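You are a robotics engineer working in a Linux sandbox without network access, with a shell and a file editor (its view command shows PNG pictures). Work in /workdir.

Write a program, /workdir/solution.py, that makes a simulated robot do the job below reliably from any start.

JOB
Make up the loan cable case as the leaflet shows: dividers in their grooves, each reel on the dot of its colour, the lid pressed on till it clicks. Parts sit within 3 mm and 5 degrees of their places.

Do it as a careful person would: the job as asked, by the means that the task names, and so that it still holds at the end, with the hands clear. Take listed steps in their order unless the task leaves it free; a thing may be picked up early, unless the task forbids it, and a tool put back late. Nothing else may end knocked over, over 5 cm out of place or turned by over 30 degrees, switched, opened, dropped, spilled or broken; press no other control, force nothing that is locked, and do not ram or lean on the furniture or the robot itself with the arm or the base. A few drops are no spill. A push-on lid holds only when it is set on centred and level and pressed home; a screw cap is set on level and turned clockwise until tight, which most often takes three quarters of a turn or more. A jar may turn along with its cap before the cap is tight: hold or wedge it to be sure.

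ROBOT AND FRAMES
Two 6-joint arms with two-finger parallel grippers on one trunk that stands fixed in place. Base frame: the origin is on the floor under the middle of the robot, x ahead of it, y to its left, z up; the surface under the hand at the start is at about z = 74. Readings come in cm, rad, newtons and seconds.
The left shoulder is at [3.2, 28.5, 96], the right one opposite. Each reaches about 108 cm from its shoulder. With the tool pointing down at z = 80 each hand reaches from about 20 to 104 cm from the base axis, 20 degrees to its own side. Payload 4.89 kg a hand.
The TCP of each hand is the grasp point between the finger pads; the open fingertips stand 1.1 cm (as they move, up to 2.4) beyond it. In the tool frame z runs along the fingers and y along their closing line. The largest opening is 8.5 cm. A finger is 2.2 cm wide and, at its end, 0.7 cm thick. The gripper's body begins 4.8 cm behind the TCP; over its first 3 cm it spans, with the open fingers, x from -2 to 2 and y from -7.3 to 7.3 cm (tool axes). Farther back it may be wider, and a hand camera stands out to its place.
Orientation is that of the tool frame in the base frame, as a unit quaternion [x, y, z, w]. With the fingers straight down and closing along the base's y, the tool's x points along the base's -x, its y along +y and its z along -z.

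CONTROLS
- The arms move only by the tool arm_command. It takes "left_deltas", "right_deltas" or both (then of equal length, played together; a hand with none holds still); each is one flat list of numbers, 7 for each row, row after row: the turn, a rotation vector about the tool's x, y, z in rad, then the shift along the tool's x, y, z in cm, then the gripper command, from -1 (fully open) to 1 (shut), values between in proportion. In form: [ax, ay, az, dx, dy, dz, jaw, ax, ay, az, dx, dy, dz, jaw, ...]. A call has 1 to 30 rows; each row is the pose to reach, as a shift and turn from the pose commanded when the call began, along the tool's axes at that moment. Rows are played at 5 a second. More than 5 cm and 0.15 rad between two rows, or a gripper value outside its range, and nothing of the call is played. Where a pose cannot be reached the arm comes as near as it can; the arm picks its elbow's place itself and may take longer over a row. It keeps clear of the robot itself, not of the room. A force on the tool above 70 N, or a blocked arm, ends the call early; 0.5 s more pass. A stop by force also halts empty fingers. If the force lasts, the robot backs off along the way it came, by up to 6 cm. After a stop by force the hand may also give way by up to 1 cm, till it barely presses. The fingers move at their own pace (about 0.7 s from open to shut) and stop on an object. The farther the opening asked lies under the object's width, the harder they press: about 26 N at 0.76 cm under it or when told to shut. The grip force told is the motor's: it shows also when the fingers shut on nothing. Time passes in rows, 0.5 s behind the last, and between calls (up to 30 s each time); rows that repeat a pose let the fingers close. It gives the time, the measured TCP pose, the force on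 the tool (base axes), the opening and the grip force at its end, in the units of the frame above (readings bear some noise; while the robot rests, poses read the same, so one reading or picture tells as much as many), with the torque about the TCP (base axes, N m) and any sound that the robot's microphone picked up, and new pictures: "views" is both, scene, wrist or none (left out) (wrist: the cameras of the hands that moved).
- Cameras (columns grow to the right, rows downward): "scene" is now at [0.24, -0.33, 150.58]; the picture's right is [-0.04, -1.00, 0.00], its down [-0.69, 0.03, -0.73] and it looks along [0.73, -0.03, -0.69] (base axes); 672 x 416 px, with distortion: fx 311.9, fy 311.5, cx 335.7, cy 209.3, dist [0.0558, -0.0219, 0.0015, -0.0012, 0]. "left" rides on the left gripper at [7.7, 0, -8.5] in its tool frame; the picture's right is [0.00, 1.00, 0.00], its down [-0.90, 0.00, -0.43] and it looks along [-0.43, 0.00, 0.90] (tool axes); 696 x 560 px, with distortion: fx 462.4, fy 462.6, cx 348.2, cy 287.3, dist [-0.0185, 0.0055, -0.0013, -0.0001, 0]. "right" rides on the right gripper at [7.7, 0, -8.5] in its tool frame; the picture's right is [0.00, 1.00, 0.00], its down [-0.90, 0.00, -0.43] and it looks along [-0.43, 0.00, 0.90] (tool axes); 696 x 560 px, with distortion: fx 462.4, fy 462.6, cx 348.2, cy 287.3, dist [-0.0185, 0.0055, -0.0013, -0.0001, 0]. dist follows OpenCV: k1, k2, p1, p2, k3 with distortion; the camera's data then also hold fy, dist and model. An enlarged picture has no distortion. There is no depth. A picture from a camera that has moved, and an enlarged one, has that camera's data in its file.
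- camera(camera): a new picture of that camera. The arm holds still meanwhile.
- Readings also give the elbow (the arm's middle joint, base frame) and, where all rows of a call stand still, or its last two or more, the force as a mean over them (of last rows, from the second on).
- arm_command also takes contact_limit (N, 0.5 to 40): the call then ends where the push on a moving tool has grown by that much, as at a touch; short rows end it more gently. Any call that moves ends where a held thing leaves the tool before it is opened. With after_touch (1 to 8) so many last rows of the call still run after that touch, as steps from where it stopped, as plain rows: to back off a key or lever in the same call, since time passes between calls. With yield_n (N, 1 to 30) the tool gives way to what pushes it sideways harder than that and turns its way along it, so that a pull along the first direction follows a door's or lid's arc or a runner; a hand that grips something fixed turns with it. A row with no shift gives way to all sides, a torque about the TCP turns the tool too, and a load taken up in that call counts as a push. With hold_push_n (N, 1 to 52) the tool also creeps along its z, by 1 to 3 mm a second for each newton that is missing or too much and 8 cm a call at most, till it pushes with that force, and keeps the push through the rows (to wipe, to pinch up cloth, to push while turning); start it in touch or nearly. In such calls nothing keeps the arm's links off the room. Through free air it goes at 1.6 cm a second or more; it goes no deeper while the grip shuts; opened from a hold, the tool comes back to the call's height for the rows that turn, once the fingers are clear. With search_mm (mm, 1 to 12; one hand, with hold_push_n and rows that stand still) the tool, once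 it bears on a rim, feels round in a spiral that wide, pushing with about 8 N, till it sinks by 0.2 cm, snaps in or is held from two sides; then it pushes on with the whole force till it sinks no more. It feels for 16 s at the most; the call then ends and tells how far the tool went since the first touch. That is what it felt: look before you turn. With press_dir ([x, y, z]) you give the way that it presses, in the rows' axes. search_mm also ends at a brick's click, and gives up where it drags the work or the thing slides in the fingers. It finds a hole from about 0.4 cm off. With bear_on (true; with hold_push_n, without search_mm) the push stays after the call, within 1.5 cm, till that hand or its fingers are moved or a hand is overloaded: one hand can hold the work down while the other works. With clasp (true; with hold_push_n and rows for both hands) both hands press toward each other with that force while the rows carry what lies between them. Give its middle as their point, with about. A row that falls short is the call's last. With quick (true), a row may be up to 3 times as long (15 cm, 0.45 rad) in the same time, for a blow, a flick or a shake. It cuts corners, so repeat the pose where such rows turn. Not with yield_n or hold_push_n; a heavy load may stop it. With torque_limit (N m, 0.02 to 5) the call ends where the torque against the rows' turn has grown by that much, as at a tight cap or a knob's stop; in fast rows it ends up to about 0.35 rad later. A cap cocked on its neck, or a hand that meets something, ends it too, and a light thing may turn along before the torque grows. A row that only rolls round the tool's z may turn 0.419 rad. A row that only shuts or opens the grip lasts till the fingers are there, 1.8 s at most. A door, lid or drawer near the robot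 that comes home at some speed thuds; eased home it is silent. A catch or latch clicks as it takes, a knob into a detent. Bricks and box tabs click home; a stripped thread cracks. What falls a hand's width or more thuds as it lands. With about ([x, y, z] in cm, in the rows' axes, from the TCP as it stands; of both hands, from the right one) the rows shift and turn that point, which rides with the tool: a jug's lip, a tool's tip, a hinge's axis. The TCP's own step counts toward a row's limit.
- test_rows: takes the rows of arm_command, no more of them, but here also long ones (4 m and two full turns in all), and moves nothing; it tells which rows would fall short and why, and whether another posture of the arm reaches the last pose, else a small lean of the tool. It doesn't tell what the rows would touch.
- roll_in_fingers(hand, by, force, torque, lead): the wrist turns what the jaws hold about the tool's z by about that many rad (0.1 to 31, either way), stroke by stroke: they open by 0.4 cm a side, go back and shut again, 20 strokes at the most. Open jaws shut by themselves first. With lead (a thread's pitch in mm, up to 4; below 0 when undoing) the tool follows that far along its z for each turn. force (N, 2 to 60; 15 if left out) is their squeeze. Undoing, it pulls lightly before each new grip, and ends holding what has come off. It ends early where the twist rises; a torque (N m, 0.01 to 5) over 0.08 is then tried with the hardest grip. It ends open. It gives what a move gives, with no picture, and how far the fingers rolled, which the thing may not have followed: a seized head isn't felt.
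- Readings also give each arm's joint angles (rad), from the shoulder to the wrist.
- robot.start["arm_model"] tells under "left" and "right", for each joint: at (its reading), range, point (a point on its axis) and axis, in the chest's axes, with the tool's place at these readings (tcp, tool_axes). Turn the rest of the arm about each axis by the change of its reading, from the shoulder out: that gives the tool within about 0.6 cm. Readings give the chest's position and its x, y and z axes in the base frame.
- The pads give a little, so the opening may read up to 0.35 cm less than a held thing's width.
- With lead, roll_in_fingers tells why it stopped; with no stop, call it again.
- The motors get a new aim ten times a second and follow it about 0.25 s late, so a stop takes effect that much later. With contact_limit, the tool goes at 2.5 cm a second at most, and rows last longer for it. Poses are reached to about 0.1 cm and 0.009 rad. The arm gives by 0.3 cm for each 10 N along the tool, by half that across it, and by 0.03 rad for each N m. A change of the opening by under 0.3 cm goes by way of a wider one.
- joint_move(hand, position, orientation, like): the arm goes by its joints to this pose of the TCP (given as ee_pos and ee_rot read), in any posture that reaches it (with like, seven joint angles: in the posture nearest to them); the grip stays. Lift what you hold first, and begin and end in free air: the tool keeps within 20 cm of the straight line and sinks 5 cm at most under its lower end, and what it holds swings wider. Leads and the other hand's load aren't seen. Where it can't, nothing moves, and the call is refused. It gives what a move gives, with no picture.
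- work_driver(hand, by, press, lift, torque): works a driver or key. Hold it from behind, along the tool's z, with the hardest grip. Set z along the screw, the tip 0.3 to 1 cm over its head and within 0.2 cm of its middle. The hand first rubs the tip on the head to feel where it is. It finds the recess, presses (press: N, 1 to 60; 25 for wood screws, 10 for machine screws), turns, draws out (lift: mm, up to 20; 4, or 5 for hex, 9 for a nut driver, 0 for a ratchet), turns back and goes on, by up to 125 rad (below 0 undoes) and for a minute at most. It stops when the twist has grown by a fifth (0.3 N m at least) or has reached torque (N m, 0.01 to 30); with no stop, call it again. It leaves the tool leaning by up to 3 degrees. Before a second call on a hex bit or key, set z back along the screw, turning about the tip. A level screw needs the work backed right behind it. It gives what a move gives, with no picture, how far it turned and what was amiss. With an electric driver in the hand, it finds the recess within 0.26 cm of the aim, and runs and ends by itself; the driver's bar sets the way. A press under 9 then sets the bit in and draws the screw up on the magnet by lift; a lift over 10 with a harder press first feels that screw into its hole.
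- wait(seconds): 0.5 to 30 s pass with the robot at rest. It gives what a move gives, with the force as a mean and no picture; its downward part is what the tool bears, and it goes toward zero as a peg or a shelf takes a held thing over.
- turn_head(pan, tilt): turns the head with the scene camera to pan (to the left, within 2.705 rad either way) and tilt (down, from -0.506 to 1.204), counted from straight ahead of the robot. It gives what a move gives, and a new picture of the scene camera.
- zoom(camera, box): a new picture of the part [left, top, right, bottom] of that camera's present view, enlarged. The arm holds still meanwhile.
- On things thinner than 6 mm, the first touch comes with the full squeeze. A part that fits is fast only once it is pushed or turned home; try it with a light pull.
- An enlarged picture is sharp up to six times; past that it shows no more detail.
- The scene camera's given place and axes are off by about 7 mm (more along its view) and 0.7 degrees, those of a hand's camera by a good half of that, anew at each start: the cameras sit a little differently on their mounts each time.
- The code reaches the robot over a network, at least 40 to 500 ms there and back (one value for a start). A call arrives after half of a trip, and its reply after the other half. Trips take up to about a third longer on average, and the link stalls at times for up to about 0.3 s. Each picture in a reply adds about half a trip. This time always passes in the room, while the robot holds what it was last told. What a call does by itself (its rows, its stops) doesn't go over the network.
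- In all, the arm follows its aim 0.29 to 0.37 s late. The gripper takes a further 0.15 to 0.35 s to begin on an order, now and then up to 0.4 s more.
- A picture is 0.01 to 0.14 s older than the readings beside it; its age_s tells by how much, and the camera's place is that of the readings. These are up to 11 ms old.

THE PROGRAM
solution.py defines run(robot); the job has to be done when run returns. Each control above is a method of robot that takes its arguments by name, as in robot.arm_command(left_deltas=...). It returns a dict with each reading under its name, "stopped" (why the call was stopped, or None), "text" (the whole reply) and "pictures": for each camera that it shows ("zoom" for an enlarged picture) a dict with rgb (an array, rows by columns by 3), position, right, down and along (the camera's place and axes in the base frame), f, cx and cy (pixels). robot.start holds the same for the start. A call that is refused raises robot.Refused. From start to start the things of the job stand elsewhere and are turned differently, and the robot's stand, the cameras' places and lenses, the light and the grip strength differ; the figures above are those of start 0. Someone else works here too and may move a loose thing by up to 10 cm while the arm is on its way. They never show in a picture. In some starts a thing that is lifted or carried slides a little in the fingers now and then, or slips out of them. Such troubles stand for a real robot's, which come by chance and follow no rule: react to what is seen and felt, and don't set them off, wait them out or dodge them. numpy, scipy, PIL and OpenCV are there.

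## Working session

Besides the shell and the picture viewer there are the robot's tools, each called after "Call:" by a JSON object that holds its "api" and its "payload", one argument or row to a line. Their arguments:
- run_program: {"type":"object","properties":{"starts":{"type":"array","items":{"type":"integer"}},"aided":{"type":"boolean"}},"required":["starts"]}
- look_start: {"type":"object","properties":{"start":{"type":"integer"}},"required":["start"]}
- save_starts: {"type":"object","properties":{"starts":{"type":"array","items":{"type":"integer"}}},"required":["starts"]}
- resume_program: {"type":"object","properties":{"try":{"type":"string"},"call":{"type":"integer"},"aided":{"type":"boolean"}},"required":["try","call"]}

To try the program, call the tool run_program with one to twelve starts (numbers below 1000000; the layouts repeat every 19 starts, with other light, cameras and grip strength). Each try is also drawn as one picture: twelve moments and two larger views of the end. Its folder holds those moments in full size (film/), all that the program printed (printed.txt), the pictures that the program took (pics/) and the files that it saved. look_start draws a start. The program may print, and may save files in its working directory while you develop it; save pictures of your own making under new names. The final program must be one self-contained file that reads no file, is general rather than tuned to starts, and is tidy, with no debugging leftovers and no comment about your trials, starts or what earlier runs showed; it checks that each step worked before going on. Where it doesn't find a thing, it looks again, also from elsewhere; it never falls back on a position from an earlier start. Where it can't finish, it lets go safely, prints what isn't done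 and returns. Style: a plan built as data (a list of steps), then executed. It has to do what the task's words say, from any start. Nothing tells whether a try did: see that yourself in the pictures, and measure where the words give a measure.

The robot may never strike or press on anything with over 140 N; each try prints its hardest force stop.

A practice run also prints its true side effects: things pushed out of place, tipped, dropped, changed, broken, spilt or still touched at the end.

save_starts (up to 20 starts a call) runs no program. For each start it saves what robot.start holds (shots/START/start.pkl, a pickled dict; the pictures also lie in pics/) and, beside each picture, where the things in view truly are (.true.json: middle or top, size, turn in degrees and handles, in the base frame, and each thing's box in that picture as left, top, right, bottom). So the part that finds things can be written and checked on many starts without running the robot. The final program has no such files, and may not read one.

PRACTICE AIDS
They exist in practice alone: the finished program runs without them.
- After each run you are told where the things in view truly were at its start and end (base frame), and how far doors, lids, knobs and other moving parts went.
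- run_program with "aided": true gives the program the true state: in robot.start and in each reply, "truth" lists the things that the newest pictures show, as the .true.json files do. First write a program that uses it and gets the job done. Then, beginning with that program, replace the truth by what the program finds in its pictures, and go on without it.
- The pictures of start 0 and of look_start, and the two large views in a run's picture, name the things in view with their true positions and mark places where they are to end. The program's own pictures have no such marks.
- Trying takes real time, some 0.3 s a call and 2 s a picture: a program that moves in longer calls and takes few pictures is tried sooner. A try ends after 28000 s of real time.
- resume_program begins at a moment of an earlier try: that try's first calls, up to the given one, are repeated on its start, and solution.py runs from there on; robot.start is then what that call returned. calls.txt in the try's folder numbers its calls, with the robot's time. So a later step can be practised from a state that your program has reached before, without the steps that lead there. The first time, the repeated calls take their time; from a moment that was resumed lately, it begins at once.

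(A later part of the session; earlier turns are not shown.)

View /workdir/pics/d.png

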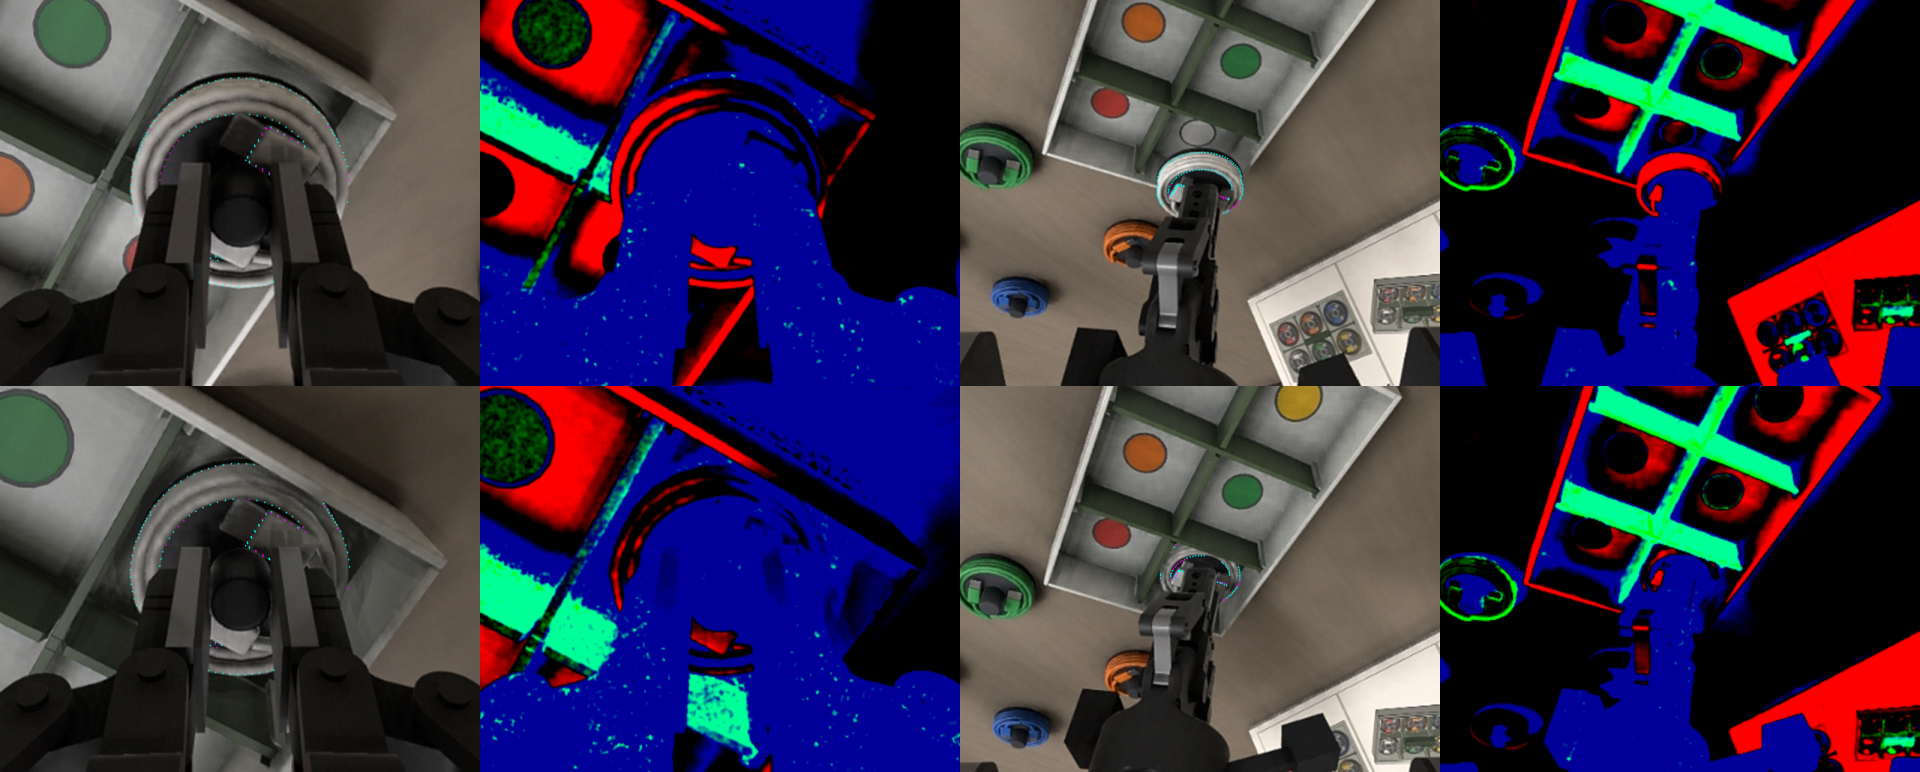

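```bash
cd /workdir/dev; wc -l *.py; cat a_core.py
```

```text
   715 a_core.py
   221 b_arm.py
    46 base.py
   555 c_job.py
    14 col.py
    32 col2.py
    32 e2.py
    68 e3.py
    94 e4.py
    27 e5.py
     5 ed.py
    46 m1.py
    29 m2.py
     7 m3.py
    13 m4.py
    10 mont.py
   458 old_a_core.py
    10 t_a.py
     9 t_c.py
     7 t_c2.py
    28 t_cal.py
    20 t_d.py
    51 t_dim.py
    26 t_g.py
    18 t_lid.py
     8 t_m.py
    18 t_r.py
    15 t_reel.py
    31 t_s.py
     7 t_w.py
    18 t_z.py
    80 tl.py
    31 vis0.py
    79 z_dev.py
  2828 total
"""Make up the loan cable case: dividers into their grooves, reels onto their dots, lid pressed on.

Lengths are in cm, angles in degrees unless they are rotation vectors, poses are 4x4 matrices.
Every thing is modelled by boxes and cylinders. It is found by trying many poses against the
colours in the hand cameras' pictures, and then measured by fitting the model's edges to them.
"""
from collections import namedtuple
from functools import cache, cached_property
from itertools import islice, product

import cv2
import numpy as np
from numpy.linalg import inv, norm
from scipy.ndimage import gaussian_filter1d
from scipy.spatial.distance import cdist
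from scipy.spatial.transform import Rotation

# ---------------------------------------------------------------- poses

X, Y, Z = np.eye(3)


def pose(at=(0, 0, 0), axes=np.eye(3)):
    matrix = np.eye(4)
    matrix[:3, :3], matrix[:3, 3] = axes, at
    return matrix


def turn(axis, degrees):
    return pose(axes=Rotation.from_rotvec(np.radians(degrees) * np.asarray(axis, float)).as_matrix())


def rotvec(matrix):
    return Rotation.from_matrix(matrix[:3, :3]).as_rotvec()


def nudge(steps):
    """The pose, or poses, of a shift (first three numbers) and a rotation vector (last three)."""
    matrices = np.tile(np.eye(4), steps.shape[:-1] + (1, 1))
    matrices[..., :3, :3], matrices[..., :3, 3] = Rotation.from_rotvec(steps[..., 3:]).as_matrix(), steps[..., :3]
    return matrices


def moved(matrix, by):
    return pose(by) @ matrix


def apply(matrix, points):
    return points @ matrix[:3, :3].T + matrix[:3, 3]


def unit(vectors):
    return vectors / np.maximum(norm(vectors, axis=-1, keepdims=True), 1e-9)


def wrap(degrees):
    return (degrees + 180) % 360 - 180


def bearing(vector):
    return np.degrees(np.arctan2(vector[1], vector[0]))


def angle(a, b):
    return np.degrees(np.arccos(np.clip(a @ b, -1, 1)))


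def gap(a, b):
    """Distance and angle between two poses."""
    return norm(a[:3, 3] - b[:3, 3]), np.degrees(norm(rotvec(inv(a) @ b)))


def close(a, b, distance, degrees):
    return all(np.less_equal(gap(a, b), (distance, degrees)))


# ---------------------------------------------------------------- shapes

TABLE, NEAR_EDGE = 74.0, 58.0
CASE_HALF, CASE_HEIGHT, WALL, FLOOR, PITCH = np.array([10.11, 6.8]), 3.6, 0.26, 0.4, 6.66
DIVIDER_HEIGHT, DIVIDER_THICKNESS, LONG, SHORT = 2.6, 0.3, 19.5, 12.9
REEL_RADIUS, REEL_BODY, REEL_HEIGHT, HUB_RADIUS = 2.88, 1.7, 2.9, 0.8
LID_HALF, LID_TOP, LID_SEAT, HANDLE_HALF, LID_HEIGHT = np.array([10.45, 7.15]), 0.95, 2.9, (3.5, 0.6), 2.6
DOTS = {"white": (1, 1), "green": (0, 1), "yellow": (-1, 1), "red": (1, -1), "orange": (0, -1), "blue": (-1, -1)}
SAME, REVERSED = np.eye(4), turn(Z, 180)

Piece = namedtuple("Piece", "round centre half paint")
Patches = namedtuple("Patches", "points normals areas paints")


def box(x, y, z, paint):
    """A box; each extent is a (from, to) pair or a half width about zero."""
    spans = np.array([sorted(s) if np.ndim(s) else (-s, s) for s in (x, y, z)], float)
    return Piece(False, spans.mean(1), np.diff(spans)[:, 0] / 2, paint)


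def disc(radius, z, paint, at=(0, 0)):
    return Piece(True, np.array([*at, np.mean(z)]), np.array([radius, radius, (z[1] - z[0]) / 2]), paint)


class Shape:
    """A rigid set of painted boxes and upright cylinders.

    `hues` are the paints by which it is found, `traced` those whose outlines are measured,
    and `twins` the turns after which it looks nearly the same.
    """

    def __init__(self, pieces, hues=(), traced=(), twins=(SAME,)):
        self.pieces, self.hues, self.traced, self.twins = pieces, hues, traced, twins
        self.round, self.centre, self.half, self.paint = map(np.array, zip(*pieces))
        self.low, self.high = (self.centre - self.half).min(0), (self.centre + self.half).max(0)
        self.middle, self.radius = (self.low + self.high) / 2, norm(self.high - self.low) / 2
        self.corners = np.array(list(product(*zip(self.low, self.high))))

    def cast(self, origin, rays):
        """Depth and paint of the first piece along each ray."""
        start, rays = origin - self.centre, np.where(abs(rays) < 1e-9, 1e-9, rays)
        enter, leave = -np.inf, np.inf
        for k in range(3):
            middle, reach = -start[:, k] / rays[:, k, None], self.half[:, k] / abs(rays[:, k, None])
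            enter, leave = np.maximum(enter, middle - reach), np.minimum(leave, middle + reach)
        if self.round.any():
            flat, start, radius = rays[:, :2], start[self.round, :2], self.half[self.round, 0]
            a = (flat ** 2).sum(1, keepdims=True)
            middle = -flat @ start.T / a
            square = middle ** 2 - ((start ** 2).sum(1) - radius ** 2) / a
            reach = np.where(square > 0, np.sqrt(abs(square)), -1)
            enter[:, self.round] = np.maximum(enter[:, self.round], middle - reach)
            leave[:, self.round] = np.minimum(leave[:, self.round], middle + reach)
        enter[(enter > leave) | (enter < 0)] = np.inf
        return enter.min(1), self.paint[enter.argmin(1)]

    def distances(self, points):
        """Distance of each point from each piece; below zero inside it."""
        offset = points[:, None] - self.centre
        excess = abs(offset) - self.half
        excess[:, self.round, 0] = norm(offset[:, self.round, :2], axis=2) - self.half[self.round, 0]
        excess[:, self.round, 1] = -np.inf
        return norm(np.maximum(excess, 0), axis=2) + np.minimum(excess.max(2), 0)

    def wires(self, spacing, paints):
        """Points along the edges of the pieces with these paints, with their tangents and paints."""
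        found = []
        for piece in (piece for piece in self.pieces if piece.paint in paints):
            levels = (1,) if piece.half[2] < 0.03 else (-1, 1)
            if piece.round:
                count = max(20, int(2 * np.pi * piece.half[0] / spacing))
                for level, a in product(levels, np.linspace(0, 2 * np.pi, count, endpoint=False)):
                    found.append((piece.centre + piece.half * (np.cos(a), np.sin(a), level),
                                  (-np.sin(a), np.cos(a), 0), piece.paint))
                continue
            for along in range(len(levels) + 1):
                count = int(np.ceil(2 * piece.half[along] / spacing))
                spots = [(-1, 1), (-1, 1), levels]
                spots[along] = (np.arange(count) + 0.5) * 2 / count - 1
                found += [(piece.centre + piece.half * s, np.eye(3)[along], piece.paint) for s in product(*spots)]
        return tuple(map(np.array, zip(*found)))

    @cached_property
    def edges(self):
        return self.wires(0.3 if self.radius > 5 else 0.2, self.traced)

    @cached_property
    def skin(self):
        """Points that stand for the shape when it is tested against others."""
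        return self.wires(0.4, self.paint)[0]

    @cached_property
    def patches(self):
        """Small patches of the surface in the shape's hues."""
        points = np.random.default_rng(0).uniform(self.low - 0.1, self.high + 0.1, (40000, 3))
        points = points[abs(self.distances(points).min(1) - 0.05) < 0.05]
        paints = self.paint[self.distances(points).argmin(1)]
        area = np.prod(self.high - self.low + 0.2) / 40000 / 0.1
        found = []
        for paint in self.hues:
            some = points[paints == paint][:max(12, 140 // len(self.hues))]
            slopes = [self.distances(some + d).min(1) - self.distances(some - d).min(1) for d in np.eye(3) * 1e-3]
            found.append((some, unit(np.transpose(slopes)),
                          np.full(len(some), area * (paints == paint).sum() / len(some)), np.full(len(some), paint)))
        return Patches(*map(np.concatenate, zip(*found)))


def frame(half, width, z, paint):
    """Four bars round a rectangle."""
    return ([box((s * half[0], s * (half[0] - width)), half[1], z, paint) for s in (-1, 1)]
            + [box(half[0] - width, (s * half[1], s * (half[1] - width)), z, paint) for s in (-1, 1)])


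def cell(colour):
    return np.array(DOTS[colour]) * (PITCH, PITCH / 2)


def case_shape():
    pieces = frame(CASE_HALF, WALL, (0, CASE_HEIGHT - 0.01), "wall")
    pieces += frame(CASE_HALF, WALL, (CASE_HEIGHT - 0.01, CASE_HEIGHT), "rim")
    pieces.append(box(*(CASE_HALF - WALL), (0, FLOOR), "grey"))
    for end, side in product((-1, 1), (-1, 1)):
        rib, depth = side * np.array([0.19, 0.4]), end * (CASE_HALF - WALL - [[0], [0.32]])
        pieces.append(box(depth[:, 0], rib, (FLOOR, 3), "wall"))
        pieces += [box(rib + x, depth[:, 1], (FLOOR, 3), "wall") for x in (-PITCH / 2, PITCH / 2)]
    for colour in DOTS:
        pieces += [disc(1.34, (FLOOR, FLOOR + 0.02), "outline", cell(colour)),
                   disc(1.2, (FLOOR, FLOOR + 0.03), colour, cell(colour))]
    return Shape(pieces, ("grey", *DOTS), ("rim", "outline"), (SAME, REVERSED))


def divider_shape(length, notches, notched_edge):
    """A plate along x with z up and its origin in the middle, notched from the top (1) or bottom (-1)."""
    cuts = [-length / 2, *(x + s * 0.22 for x in notches for s in (-1, 1)), length / 2]
    y, z = DIVIDER_THICKNESS / 2, DIVIDER_HEIGHT / 2
    pieces = [box(span, y, z, "olive") for span in zip(cuts[::2], cuts[1::2])]
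    pieces += [box((x - 0.22, x + 0.22), y, (0, -notched_edge * z), "olive") for x in notches]
    return Shape(pieces, ("olive",), ("olive",), (SAME, turn(X, 180)))


def reel_shape(colour):
    """A coil round a hub, with both plugs on top pointing along -x."""
    pieces = [disc(REEL_RADIUS, (0, 0.25), "dark"), disc(2.8, (0.25, 0.55), "dark"), disc(2.85, (0.55, 1.34), colour),
              disc(2.11, (1.33, 1.34), colour), disc(2.11, (0.55, 1.35), "dark"),
              disc(HUB_RADIUS, (1.35, REEL_HEIGHT), "dark"), box((1.2, 2.4), 1.6, (1.35, 1.55), "vague")]
    for y in ((0.91, 1.97), (-0.94, -1.81)):
        pieces += [box((-0.38, 1.2), y, (1.58, 1.67), colour), box((-1.2, -0.38), y, (1.58, 1.65), "metal")]
    return Shape(pieces, (colour, "dark"), (colour,), [turn(Z, spin) for spin in range(0, 360, 15)])


CASE = case_shape()
LONG_DIVIDER = divider_shape(LONG, (-PITCH / 2, PITCH / 2), 1)
SHORT_DIVIDER = divider_shape(SHORT, (0,), -1)
LID = Shape([*frame((10.49, 7.17), 0.33, (0.05, 0.75), "clear"), box(3.45, 0.65, (1.15, 2.5), "olive")],
            ("clear", "olive"), ("clear", "olive"))
STAND = Shape([box(6, 6, (0, 1.2), "wood")]
              + [box(6, (y + s * 0.25, y + s * 0.9), (1.2, 2), "wood") for y in (-4.5, 0, 4.5) for s in (-1, 1)],
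              ("wood",), ("wood",), [turn(Z, spin) for spin in range(0, 360, 90)])


def tip_length(opening):
    """How far the fingertips stand beyond the TCP."""
    return float(np.interp(opening, (0, 2, 3, 4.3, 6.4, 7.5, 8.5), (2.4, 2.38, 2.32, 2.2, 1.8, 1.5, 1.1)))


@cache
def hand_shape(opening):
    tip, inner = tip_length(opening), opening / 2
    pieces = [box(3.8, 4.4, (-16, -7), "vague"), disc(5.5, (-30, -16), "vague"),
              box((3.8, 10), 2.5, (-12, -8.8), "vague")]
    for s in (-1, 1):
        pieces += [box(1.1, (s * inner, s * (inner + 0.7)), (tip - 3.8, tip), "vague"),
                   box(1.1, (s * (inner + 0.7), s * (inner + 1.3)), (tip - 3.8, tip - 1.3), "vague"),
                   box(1.6, (s * (inner + 0.1), s * (inner + 2.4)), (tip - 6, tip - 3.8), "vague"),
                   box(2, (s * 0.6, s * (inner / 3 + 5.9)), (-9, tip - 6), "vague")]
    return Shape(pieces)


class Thing:
    """A shape and where it is believed to be. A thing with a host rides with that host."""

    def __init__(self, name, shape, at=None, upright=False):
        self.name, self.shape, self.local, self.upright, self.host = name, shape, at, upright, None

    @property
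    def pose(self):
        return self.local if self.host is None else self.host.pose @ self.local

    @pose.setter
    def pose(self, matrix):
        self.local = matrix if self.host is None else inv(self.host.pose) @ matrix

    @property
    def known(self):
        return self.local is not None and (self.host is None or self.host.known)

    @property
    def middle(self):
        return apply(self.pose, self.shape.middle)

    def ride(self, host):
        matrix, self.host = self.pose, host
        self.pose = matrix

    def at(self, matrix):
        """The same thing, imagined at another pose."""
        return Thing(self.name, self.shape, matrix)

    def heights(self):
        return apply(self.pose, self.shape.skin)[:, 2]


def clearance(movers, obstacles, limit=1.0):
    """The least distance between two groups of things, if it is under the limit."""
    least = limit
    for a, b in product(movers, obstacles):
        if norm(a.middle - b.middle) < a.shape.radius + b.shape.radius + limit:
            for p, q in ((a, b), (b, a)):
                points = apply(inv(q.pose) @ p.pose, p.shape.skin)
                points = points[((points > q.shape.low - least) & (points < q.shape.high + least)).all(1)]
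                least = q.shape.distances(points).min(initial=least)
    return least


# ---------------------------------------------------------------- pictures

TABLE_TINT = np.array([1.105, 1.0, 0.89])
# paint: windows of hue (degrees), saturation and brightness, from the logarithms of the colour ratios
PALETTE = {
    "red": ((-20, 24), (0.4, 9), (-1.8, 9)),
    "orange": ((32, 69), (0.72, 9), (-0.75, 9)),
    "yellow": ((72, 94), (0.8, 9), (-1.2, 9)),
    "green": ((130, 170), (0.5, 9), (-1.8, 9)),
    "blue": ((205, 262), (0.33, 9), (-1.8, 9)),
    "olive": ((80, 140), (0.16, 0.8), (-1.9, 0.6)),
    "wood": ((36, 72), (0.33, 1.3), (-2.2, 0.9)),
    "white": (None, (-9, 0.11), (0.25, 9)),
    "grey": (None, (-9, 0.1), (-0.7, 9)),
    "clear": (None, (-9, 0.1), (0, 9)),
    "dark": (None, (-9, 0.35), (-9, -0.25)),
}
# paints that tell less than others, since much else looks like them
FAINT = {"grey": 0.08, "dark": 0.3, "clear": 0.25, "wood": 0.5}
PALE = ("white", "grey", "clear", "rim", "wall")
# paints that are told from their surroundings by being brighter (1) or darker (-1)
CONTRAST = {"rim": 1, "clear": 1, "white": 1, "outline": -1}


def window(values, span, softness):
    return np.clip(np.minimum(values - span[0], span[1] - values) / softness + 0.5, 0, 1)


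def lattice(low, high, step):
    """Pixels on a square grid, row after row."""
    u, v = np.meshgrid(*(np.arange(a, b, step) for a, b in zip(low, high)))
    return np.stack([u, v], -1)
< truncated lines 369-475 >
...s[keep], normals[keep], paints[keep]))
    return tuple(map(np.concatenate, zip(*found)))


def find_marks(view, members, others, reach):
    """For each expected outline point, the matching edge in the picture within `reach` cm."""
    points, pixels, normals, paints = visible_edges(view, members, others)
    if not len(points):
        return Marks(points, pixels, normals, np.zeros(0))
    span = np.maximum(reach * view.focal[0] / norm(points - view.pose[:3, 3], axis=1), 2.5)
    steps = np.arange(-np.ceil(span.max()) - 3, np.ceil(span.max()) + 3.1, 0.5)
    spots = pixels[:, None] + normals[:, None] * steps[:, None]
    beside = normals[:, None, ::-1] * (1, -1)

    def profile(image, rows):
        maps = [(spots[rows] + k * beside[rows]).astype(np.float32) for k in (-1, 0, 1)]
        return sum(cv2.remap(image, m, None, cv2.INTER_LINEAR, borderMode=cv2.BORDER_REPLICATE) for m in maps) / 3

    slope = gaussian_filter1d(profile(view.rgb, slice(None)) / view.balance, 1.4, axis=1, order=1) * 2
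    strength = np.zeros(slope.shape[:2])
    for paint in set(paints):
        rows = paints == paint
        if paint in CONTRAST:
            strength[rows] = np.maximum(-CONTRAST[paint] * slope[rows].mean(2), 0)
        else:
            drop = -gaussian_filter1d(profile(view.mask(paint), rows), 4, axis=1, order=1) * 10
            strength[rows] = norm(slope[rows], axis=2) * np.clip(2 * drop - 0.4, 0, 1)
    peak = (strength >= np.roll(strength, 1, 1)) & (strength > np.roll(strength, -1, 1))
    score = np.sqrt(strength) * peak * np.maximum(1 - (steps / span[:, None]) ** 2, 0)
    rows, best = np.arange(len(points)), np.clip(score.argmax(1), 1, len(steps) - 2)
    before, top, after = (strength[rows, best + k] for k in (-1, 0, 1))
    offset = steps[best] + 0.25 * np.clip((after - before) / np.maximum(2 * top - before - after, 1e-6), -1, 1)
    weights = np.clip(top / 0.025 - 0.3, 0, 1) * (score[rows, best] > 0)
    return Marks(points, pixels + normals * offset[:, None], normals, weights)


def misfit(view, marks, change, camera):
    """How far each mark lies from its outline point, in pixels, once that has moved by `change`."""
    return ((view.pixels(apply(inv(camera) @ change, marks.points)) - marks.pixels) * marks.normals).sum(1)


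def solve(residuals, weights, prior, freedom, scale):
    """Robust least squares for a small step; `prior` and `freedom` say where it is expected."""
    step = np.zeros(len(freedom))
    base = residuals(step)
    jacobian = np.column_stack([(residuals(d) - base) / 1e-4 for d in np.eye(len(step)) * 1e-4])
    for _ in range(8):
        # Neighbouring edge points share their errors, so each counts as a fraction of a reading.
        trust = 0.25 * weights / (1 + ((base + jacobian @ step) / scale) ** 2) ** 2
        normal = jacobian.T @ (jacobian * trust[:, None]) + np.diag(freedom ** -2.0)
        step = np.linalg.solve(normal, prior / freedom ** 2 - jacobian.T @ (trust * base))
    return step


def spread(shift, degrees, upright=False):
    """Expected errors of a pose along and about its own axes. An upright thing neither rises nor leans."""
    return np.repeat([shift, np.radians(degrees)], 3) * ((1, 1, 1e-5, 1e-5, 1e-5, 1) if upright else 1)


def fit(members, views, others, freedom=None, pivot=None):
    """Move the first member, with those that ride on it, till their edges lie on the pictures' edges.

    `freedom` tells how far it may be off along and about the axes of `pivot`, by default its own.
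    """
    thing, start = members[0], members[0].pose
    freedom = spread(0.6, 6, thing.upright) if freedom is None else freedom
    pivot, total = start if pivot is None else pivot, np.zeros(6)
    for reach in (0.6, 0.35, 0.2, 0.12):
        marks, back = [find_marks(view, members, others, reach) for view in views], start @ inv(thing.pose)
        weights = np.concatenate([m.weights for m in marks])
        if weights.sum() < 8:
            return Fit(0, 0)

        def residuals(step):
            change = pivot @ nudge(total + step) @ inv(pivot) @ back
            return np.concatenate([misfit(view, m, change, view.pose) for view, m in zip(views, marks)])

        step = solve(residuals, weights, -total, freedom, 1 + 14 * reach)
        left, total = abs(residuals(step)), total + step
        thing.pose = pivot @ nudge(total) @ inv(pivot) @ start
    allowed = [0.09 * view.focal[0] / norm(m.points - view.pose[:3, 3], axis=1) for view, m in zip(views, marks)]
    agreeing = weights @ (left < np.maximum(1.5, np.concatenate(allowed)))
    return Fit(agreeing / len(weights), agreeing)


def calibrate(views, mount, case):
    """Find how a camera really sits on its hand, from views of the case out of several directions."""
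    start, freedom = mount, np.r_[spread(0.5, 0.8), spread(3, 10, upright=True)]
    for reach in (0.9, 0.7, 0.4, 0.2, 0.12, 0.12):
        marks, now = [find_marks(view, [case], [], reach) for view in views], case.pose
        weights = np.concatenate([m.weights for m in marks])

        def residuals(step):
            seat, change = mount @ nudge(step[:6]), now @ nudge(step[6:]) @ inv(now)
            return np.concatenate([misfit(view, m, change, view.carrier @ seat) for view, m in zip(views, marks)])

        back = inv(mount) @ start
        step = solve(residuals, weights, np.r_[back[:3, 3], rotvec(back), np.zeros(6)], freedom, 1 + 14 * reach)
        agreeing = weights * (abs(residuals(step)) < 1.5)
        mount, case.pose = mount @ nudge(step[:6]), now @ nudge(step[6:])
        for view in views:
            view.pose = view.carrier @ mount
    shares = np.split(agreeing, np.cumsum([len(m.weights) for m in marks])[:-1])
    return mount, min(share.sum() / max(len(share), 1) for share in shares)


# ---------------------------------------------------------------- finding by colour

RANDOM = np.random.default_rng(0)
COARSE = 3


def likeness(members, views, others):
    """How well the pixels that the members should cover match their paints: the share, and their area in cm²."""
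    matched = covered = 0.0
    corners = np.vstack([apply(member.pose, member.shape.corners) for member in members])
    for view in views:
        outline = view.project(corners)
        low, high = np.clip([outline.min(0), outline.max(0)], 0, view.size - 1).astype(int)
        step = int(np.sqrt(np.prod(high - low) / (500 * members[0].shape.radius))) + 1
        pixels = lattice(low, high, step).reshape(-1, 2)
        depth, paints, index = view.cast(pixels, members + others)
        for paint in {hue for member in members for hue in member.shape.hues}:
            mine = (paints == paint) & (index < len(members))
            areas = (step * depth[mine] / view.focal[0]) ** 2 * FAINT.get(paint, 1)
            matched += areas @ view.mask(paint)[pixels[mine, 1], pixels[mine, 0]]
            covered += areas.sum()
    return matched / max(covered, 1), covered


def likely_twins(members, views, others):
    """Of the poses in which the first member looks nearly the same, the best match and its best distinct rival."""
    thing, start = members[0], members[0].pose

    def share(twin):
        thing.pose = twin
        return likeness(members, views, others)[0]

    best, *rest = sorted(start @ np.array(thing.shape.twins), key=share, reverse=True)
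    thing.pose = start
    return [best] + [twin for twin in rest if gap(best, twin)[1] > 60][:1]


def group_patches(members):
    """The members' patches in the frame of the first one, without those that riders cover."""
    found, placed = [], [members[0].at(SAME)] + [rider.at(rider.local) for rider in members[1:]]
    for member in placed:
        points, normals, areas, paints = member.shape.patches
        keep = (normals @ member.pose[2, :3] > -0.5) | (not members[0].upright)
        for other in (other for other in placed if other is not member):
            keep &= other.shape.distances(apply(inv(other.pose) @ member.pose, points)).min(1) > 0.1
        found.append((apply(member.pose, points[keep]), normals[keep] @ member.pose[:3, :3].T,
                      areas[keep] * [FAINT.get(paint, 1) for paint in paints[keep]], paints[keep]))
    return Patches(*map(np.concatenate, zip(*found)))


class Evidence:
    """What a view says for and against each paint, on a coarse grid, given the things already known."""

    def __init__(self, view, paints, others):
        grid = lattice((1, 1), view.size, COARSE)
        self.view, self.grid = view, grid
        self.depth, known, _ = (a.reshape(grid.shape[:2]) for a in view.cast(grid.reshape(-1, 2), others))
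        gains = [cv2.blur(2 * view.mask(paint) - 1, (COARSE, COARSE))[1::COARSE, 1::COARSE] for paint in paints]
        explained = [cv2.dilate(np.uint8(np.isin(known, PALE if paint in PALE else paint)), np.ones((3, 3)))
                     for paint in paints]
        self.gains = np.where(explained, np.minimum(gains, 0), gains)
        span = int(8 * view.focal[0] / (view.pose[2, 3] - TABLE) / COARSE)
        for gain in (gain for gain, paint in zip(self.gains, paints) if paint in ("white", "clear", "dark")):
            # A broad pale or dark area is paper or floor, not a part.
            gain[(cv2.blur(np.maximum(gain, 0), (span, span)) > 0.5) & (gain > 0)] = 0

    def score(self, poses, patches, kinds):
        poses = inv(self.view.pose) @ poses
        turns = poses[:, :3, :3].transpose(0, 2, 1)
        points = patches.points @ turns + poses[:, None, :3, 3]
        facing = -np.einsum("ijk,ijk->ij", patches.normals @ turns, points)
        pixels, depth = self.view.pixels(points), np.maximum(points[..., 2], 3)
        u, v = np.moveaxis(np.clip(pixels / COARSE, 0, np.array(self.depth.shape[::-1]) - 1).astype(int), -1, 0)
        seen = self.view.inside(pixels) & (facing > 0) & (depth < self.depth[v, u] + 0.3)
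        scale = (self.view.pose[2, 3] - TABLE) ** 2
        return (self.gains[kinds, v, u] * seen * facing / depth ** 3) @ patches.areas * scale


def first_guesses(evidence, patches, kinds, thing):
    """Poses that each put some patch behind some pixel of that patch's paint."""
    guesses = []
    for e in evidence:
        fringes = [(gain > 0.5) & (cv2.erode(gain, np.ones((7, 7))) < 0) for gain in e.gains]
        usable = np.any(fringes, (1, 2))[kinds] & ~np.isin(patches.paints, ("grey", "clear", "dark"))
        if not usable.any():
            continue
        chosen = RANDOM.choice(np.flatnonzero(usable), 1500 if thing.upright else 3000)
        pixels = np.zeros((len(chosen), 2))
        for kind in set(kinds[chosen]):
            pixels[kinds[chosen] == kind] = RANDOM.choice(e.grid[fringes[kind]], (kinds[chosen] == kind).sum())
        tumbled, raised = (RANDOM.random((2, len(chosen))) < 0.5) & (not thing.upright)
        angles = RANDOM.uniform(-180, 180, (len(chosen), 3)) * np.where(tumbled[:, None], (1, 0.08, 1), (1, 0, 0))
        poses = np.tile(SAME, (len(chosen), 1, 1))
        poses[:, :3, :3] = Rotation.from_euler("ZYX", angles, degrees=True).as_matrix()
        offsets = np.einsum("ijk,ik->ij", poses[:, :3, :3], patches.points[chosen])
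        lowest = (poses[:, 2, :3] @ thing.shape.corners.T).min(1)
        heights = TABLE + offsets[:, 2] - lowest + raised * RANDOM.uniform(-0.5, 4, len(chosen))
        poses[:, :3, 3] = e.view.at_height(pixels, heights) - offsets
        guesses.append(poses)
    return np.concatenate(guesses) if guesses else np.zeros((0, 4, 4))


def fittest(poses, scores, count):
    """The best of these poses, no more than half of them from any one place."""
    chosen = []
    for i in np.argsort(-scores)[:800]:
        if len(chosen) < count and 2 * (norm(poses[chosen, :2, 3] - poses[i, :2, 3], axis=1) < 6).sum() < count:
            chosen.append(i)
    return poses[chosen]


def candidates(members, views, others):
    """The few poses of the first member that best explain the pictures' colours, by climbing from many guesses."""
    thing, patches = members[0], group_patches(members)
    paints, kinds = np.unique(patches.paints, return_inverse=True)
    evidence = [Evidence(view, paints, others) for view in views]

    def score(poses):
        ahead, _, height = (poses[:, :3, :3] @ thing.shape.middle + poses[:, :3, 3] - (NEAR_EDGE, 0, TABLE)).T
        chunks = np.array_split(poses, len(poses) // 300 + 1)
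        total = np.concatenate([sum(e.score(chunk, patches, kinds) for e in evidence) for chunk in chunks])
        return np.where((ahead > 0) & (height > -0.3) & (height < 8), total * (1 - 0.04 * height), -np.inf)

    poses = first_guesses(evidence, patches, kinds, thing)
    if not len(poses):
        return []
    scores, centre = score(poses), pose(thing.shape.middle)
    for keep, size in zip(np.geomspace(72, 8, 16).astype(int), np.geomspace(1, 0.15, 16)):
        poses = fittest(poses, scores, keep)
        steps = RANDOM.normal(size=(len(poses), 30, 6)) * (RANDOM.random((len(poses), 30, 6)) < 0.6)
        steps[:, 0] = 0
        extent = thing.shape.high - thing.shape.low
        levers = np.sqrt(extent @ extent - extent ** 2) / 2
        steps *= size * spread(1, np.degrees(1), thing.upright) / np.r_[1, 1, 1, levers]
        brood = poses[:, None] @ centre @ nudge(steps.reshape(-1, 6)).reshape(-1, 30, 4, 4) @ inv(centre)
        marks = score(brood.reshape(-1, 4, 4)).reshape(-1, 30)
        poses, scores = brood[np.arange(len(brood)), marks.argmax(1)], marks.max(1)
    found = []
    for i in np.argsort(-scores):
        if scores[i] > max(0.5 * scores.max(), 0) and not any(close(poses[i], other, 0.7, 12) for other in found):
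            found.append(poses[i])
    return found


def measure(members, views, others, freedom=None, pivot=None):
    """Fit the first member to the pictures near where it is believed to be. Gives its merit, 0 if it is not there."""
    thing, start = members[0], members[0].pose
    support, count = fit(members, views, others, freedom, pivot)
    share, area = likeness(members, views, others)
    NOTE("measure", thing, support, count, share, area)  # DEV
    if count > 40 and support > 0.55 and support + share > 1.3:
        return area * share * support ** 2
    thing.pose = start
    return 0


def identify(guesses, members, views, others):
    """Measure the first member near each guess, twins included, and keep the best. Tells whether one was good."""
    thing, start, found = members[0], members[0].local, []
    for thing.pose in guesses:
        if fit(members, views, others).support > 0.3:
            for thing.pose in likely_twins(members, views, others):
                found.append((measure(members, views, others), thing.local))
    merit, best = max(found, key=lambda pair: pair[0], default=(0, None))
    thing.local = best if merit else start
    return merit > 0


def search(members, views, others):
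    """Look for the first member anywhere in the pictures."""
    return identify(candidates(members, views, others), members, views, others)
```

```bash
cd /workdir/dev; cat b_arm.py
```

```text
# ---------------------------------------------------------------- arms

FULL_OPENING = 8.5
CAMERA_SLOPE = 25.5
MOUNT = pose((7.69, 0, -8.45)) @ turn(Z, 90) @ turn(X, -CAMERA_SLOPE)
# The leaflet stands at the back of the table; the hands pass this x only to fetch what lies beyond it.
BACK = 100
UPPER_ARM, FOREARM, LINK_RADIUS = 42.5, 39.2, 6.5

Posture = namedtuple("Posture", "heading roll joints reachable")


class Mishap(Exception):
    """Something did not go as planned; the step may be tried again."""


def hand_turn(yaw, pitch=0):
    """Fingers down, with the camera looking towards `yaw`; a pitch below zero leans the fingers that way."""
    return turn(Z, yaw) @ turn(Y, 180 + pitch)


def yaw_and_lean(tool):
    """Split a tool's orientation into a yaw and a rotation vector that leans it."""
    level = turn(unit(np.cross(tool[:3, 2], -Z)), angle(tool[:3, 2], -Z)) @ tool
    yaw = bearing(-level[:3, 0])
    return yaw, rotvec(inv(hand_turn(yaw)) @ tool)


def withdrawn(tool, distance):
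    return tool @ pose((0, 0, -distance))


class Arm:
    """One arm: what it can reach, where it is commanded to be (`aim`) and where it is (`hand`)."""

    def __init__(self, robot, side):
        self.robot, self.side, self.sign = robot, side, 1 if side == "left" else -1
        self.shoulder = np.array([6, 42 * self.sign, 96])
        self.home = moved(hand_turn(0), (58, 38 * self.sign, 98))
        self.hand, self.other = Thing("hand", None), None
        self.load, self.grasp, self.source, self.setbacks = None, None, None, 0
        self.mount, self.balance, self.opening = MOUNT, None, FULL_OPENING
        self.read(robot.start)
        self.aim = self.hand.pose

    def read(self, reply):
        side = self.side
        self.width, self.force, self.text = reply[f"{side}_gripper_width"], reply[f"{side}_ft_force"], reply["text"]
        self.hand.shape = hand_shape(round(self.width, 1))
        self.hand.pose = pose(reply[f"{side}_ee_pos"], Rotation.from_quat(reply[f"{side}_ee_rot"]).as_matrix())

    def holds(self):
        return self.width > self.grasp.width - min(0.5, self.grasp.width / 2)

    def bodies(self, tool):
        """The hand and its load with the tool at this pose."""
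        return [self.hand.at(tool)] + ([self.load.at(tool @ self.load.local)] if self.load else [])

    def extent(self, tools):
        """Lowest z and greatest x of the hand and its load, for each of these tool poses."""
        points = np.vstack([apply(body.pose, body.shape.skin) for body in self.bodies(SAME)]).T
        return ((tools[..., 2, :3] @ points).min(-1) + tools[..., 2, 3],
                (tools[..., 0, :3] @ points).max(-1) + tools[..., 0, 3])

    def posture(self, tools):
        """How the arm stands with its tool at each of these poses."""
        x, y, z, at = np.moveaxis(np.asarray(tools)[..., :3, :], -1, 0)
        wrist = at - 24.2 * z
        dx, dy, _ = np.moveaxis(wrist - self.shoulder, -1, 0)
        heading = np.arctan2(dy, dx) + self.sign * np.arcsin(13.4 / np.maximum(np.hypot(dx, dy), 14))
        ahead = np.stack([np.cos(heading), np.sin(heading), 0 * heading], -1)
        link = np.cross(z, np.cross(Z, ahead))
        knuckle = wrist - 10 * unit(link)
        out, up = ((knuckle - self.shoulder) * ahead).sum(-1), knuckle[..., 2] - self.shoulder[2]
        roll = np.degrees(np.arctan2((y * link).sum(-1), -(x * link).sum(-1)))
        reachable = ((out > 22) & (np.hypot(out, up) < 80.8) & (abs(roll) < 168) & (norm(link, axis=-1) > 0.45)
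                     & (np.minimum(wrist[..., 2], knuckle[..., 2]) > TABLE + 12))
        span = np.clip(np.hypot(out, up), 10, 81)
        lift = np.arctan2(up, out) + np.arccos((span ** 2 + UPPER_ARM ** 2 - FOREARM ** 2) / (2 * span * UPPER_ARM))
        elbow, forearm_end = (self.shoulder + a[..., None] * ahead + b[..., None] * Z
                              for a, b in ((UPPER_ARM * np.cos(lift), UPPER_ARM * np.sin(lift)), (out, up)))
        return Posture(np.degrees(heading), roll, (elbow, forearm_end, knuckle, wrist, at - 16 * z), reachable)

    def reaches(self, *tools):
        return self.posture(tools).reachable.all()

    def outline(self, tool):
        """Points along the middle of the arm's links, and points on the hand."""
        joints = self.posture(tool).joints
        return np.linspace(joints[:-1], joints[1:], 8).reshape(-1, 3), apply(tool, self.hand.shape.skin[::12])

    def apart(self, tool, other_tool, margin):
        """Whether the arms keep clear of each other with their tools at these poses."""
        (links, hand), (other_links, other_hand) = self.outline(tool), self.other.outline(other_tool)
        return (cdist(links, other_links).min() > 2 * LINK_RADIUS + margin
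                and min(cdist(links, other_hand).min(), cdist(hand, other_links).min()) > LINK_RADIUS + margin
                and clearance(self.bodies(tool), self.other.bodies(other_tool), margin) >= margin)

    def line(self, start, end, stride):
        """Poses from `start` straight to `end`, turning about the vertical the way that the wrist can."""
        (yaw, lean), (end_yaw, end_lean) = yaw_and_lean(start), yaw_and_lean(end)
        posture = self.posture([start, end])
        sweep = np.diff(posture.heading - posture.roll)[0]
        sweep += wrap(end_yaw - yaw - sweep)
        shift = end[:3, 3] - start[:3, 3]
        count = int(max(norm(shift) / stride, (np.radians(abs(sweep)) + norm(end_lean - lean)) / 0.12)) + 1
        return np.array([moved(hand_turn(yaw + t * sweep) @ nudge(np.r_[0, 0, 0, lean + t * (end_lean - lean)]),
                               start[:3, 3] + t * shift) for t in np.linspace(0, 1, count + 1)])

    def route(self, goal, floor, margin):
        """A way to the goal that rises till all is above `floor`, crosses and comes down; None if there is none."""
        stride = 2.5 if self.load else 4
        back = max(BACK, *self.extent(np.array([self.aim, goal]))[1]) + 0.5
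        inward = unit((self.shoulder - (self.aim[:3, 3] + goal[:3, 3]) / 2) * (1, 1, 0))
        for detour in (0, 7, 14, 24):
            corners = [self.aim, goal]
            if detour:
                turning_place = (self.aim[:3, 3] + goal[:3, 3]) / 2 + detour * inward
                corners[1:1] = [pose(turning_place, corner[:3, :3]) for corner in corners]
            across = np.concatenate([self.line(a, b, stride)[:-1] for a, b in zip(corners, corners[1:])] + [[goal]])
            lowest, farthest = self.extent(across)
            across[:, 2, 3] += np.maximum(floor - lowest, 0)
            posture = self.posture(across)
            if (posture.reachable[1:].all() and abs(np.diff(posture.roll)).max() < 60 and farthest.max() < back
                    and all(self.apart(tool, self.other.aim, margin) for tool in across[1:])):
                rise, descent = self.line(self.aim, across[0], 1.5), self.line(across[-1], goal, 1.5)
                return np.concatenate([rise[1:], across[1:], descent[1:]])
        return None

    def play(self, path, pressing=False, **limits):
        """Follow these poses. Tells whether a touch ended the move; any other stop is a mishap."""
        for rows in np.array_split(np.array(path), (len(path) + 23) // 24):
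            jaw = 1 - 2 * self.opening / FULL_OPENING
            deltas = [float(n) for row in inv(self.aim) @ rows for n in (*rotvec(row), *row[:3, 3], jaw)]
            reply = self.robot.arm_command(**{f"{self.side}_deltas": deltas}, **limits)
            self.read(reply)
            start, self.aim, stop = self.aim, rows[-1], reply["stopped"]
            NOTE("play", self, len(rows), limits, stop)  # DEV
            if stop and "row's line" in stop:
                way = unit(self.aim[:3, 3] - start[:3, 3])
                self.aim = moved(self.aim, way * (way @ (self.hand.pose[:3, 3] - self.aim[:3, 3])))
                return True
            if stop or "out of reach" in self.text or not (pressing or close(self.aim, self.hand.pose, 1.2, 4)):
                self.aim = self.hand.pose
                raise Mishap(f"the {self.side} arm stopped short: {stop or 'it could not follow'}")
        return False

    def slide(self, goal, stride=1.5):
        self.play(self.line(self.aim, goal, stride)[1:])

    def feel(self, goal, force, stride=0.35):
        """Move straight and slowly, without turning. Tells whether a touch ended the move."""
        return self.play(self.line(self.aim, pose(goal[:3, 3], self.aim[:3, :3]), stride)[1:], contact_limit=force)

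    def set_fingers(self, opening):
        self.opening = opening
        self.play([self.aim] * 3)

    def settle_at(self, goal):
        """Bring the tool exactly to a pose. Friction leaves the same error each time it comes from the same side."""
        aim = goal
        for _ in range(3):
            outset = moved(aim, (-0.3, 0.5, 1.2)) @ turn(unit(np.ones(3)), 1.2)
            self.play([*self.line(self.aim, outset, 1)[1:], outset, *self.line(outset, aim, 0.4)[1:], aim, aim])
            error = inv(self.hand.pose) @ goal
            NOTE("settle", error[:3, 3], np.degrees(rotvec(error)))  # DEV
            if close(error, SAME, 0.07, 0.4):
                return
            aim = aim @ nudge(0.9 * np.r_[error[:3, 3], rotvec(error)])


# ---------------------------------------------------------------- grasps

# All in the part's frame: `tool` is the hand once it has shut, `entry` the hand as it comes in.
# A `flush` grasp needs the fingertips right down on what the part lies on.
Grasp = namedtuple("Grasp", "tool entry width opening cost flush")


def grasp(face, tips, yaw, pitch, width, room, cost, skew=0, flush=False):
    """A grasp from above in the frame `face`, with the fingertips' lowest corners down to the point `tips`."""
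    corner = np.clip(pitch / 20, -1, 1) * 0.6
    rise = (1.1 - abs(corner)) * abs(np.sin(np.radians(pitch)))
    anchor = face @ pose(np.add(tips, (0, 0, rise))) @ hand_turn(yaw, pitch)
    back = pose((corner, 0, -tip_length(width)))
    return Grasp(anchor @ back, anchor @ turn(X, skew) @ back, width, min(width + room, FULL_OPENING),
                 cost + abs(pitch) / 8 + abs(skew) / 4, flush)


@cache
def divider_grasps(length):
    found = []
    spots = [x for x in np.arange(-8.8, 9, 1.1) if abs(x) < length / 2 - 0.9]
    for edge, yaw, x in product((0, 180), (0, 180), spots):
        cost, top = abs(x) / 2, DIVIDER_HEIGHT / 2
        leans = [(0, 0), (12, 0), (-12, 0), (24, 0), (-24, 0), (45, 0), (-45, 0), (0, 20), (0, -20)]
        for (pitch, skew), (depth, room, extra) in product(leans, ((1.55, 2.1, 0), (0.9, 1.3, 3))):
            found.append(grasp(turn(X, edge), (x, 0, top - depth), yaw, pitch, DIVIDER_THICKNESS, room,
                               cost + extra, skew))
        for pitch, skew, depth in ((0, 0, 0.7), (0, 15, 0.7), (0, -15, 0.7), (0, 0, 0), (15, 0, 0), (-15, 0, 0)):
            found.append(grasp(turn(X, edge + 90), (x, 0, -depth - 0.1), yaw, pitch, DIVIDER_HEIGHT, 1.0,
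                               cost + 6 - depth, skew, flush=not depth))
    return found


@cache
def reel_grasps():
    found = [grasp(SAME, (0, 0, REEL_BODY + 0.15), yaw, pitch, 2 * HUB_RADIUS, 1.6, 0)
             for yaw, pitch in product(range(0, 360, 10), range(-32, 33, 8))]
    for spin, tumble, depth in product(range(0, 360, 30), range(0, 360, 20), (0.6, 1.4)):
        face = pose((0, 0, REEL_BODY / 2)) @ turn(Z, spin) @ turn(Y, tumble)
        found.append(grasp(face, (0, 0, -depth), 0, 0, 2 * REEL_RADIUS, 1.4, 9 - depth))
    return found


@cache
def lid_grasps():
    return [grasp(SAME, (0, 0, LID_TOP + 0.3), yaw, pitch, width, 1.6, cost)
            for yaws, width, cost in (((90, 270), 2 * HANDLE_HALF[0], 0), ((0, 180), 2 * HANDLE_HALF[1], 4))
            for yaw, pitch in product(yaws, range(-32, 33, 8))]
```

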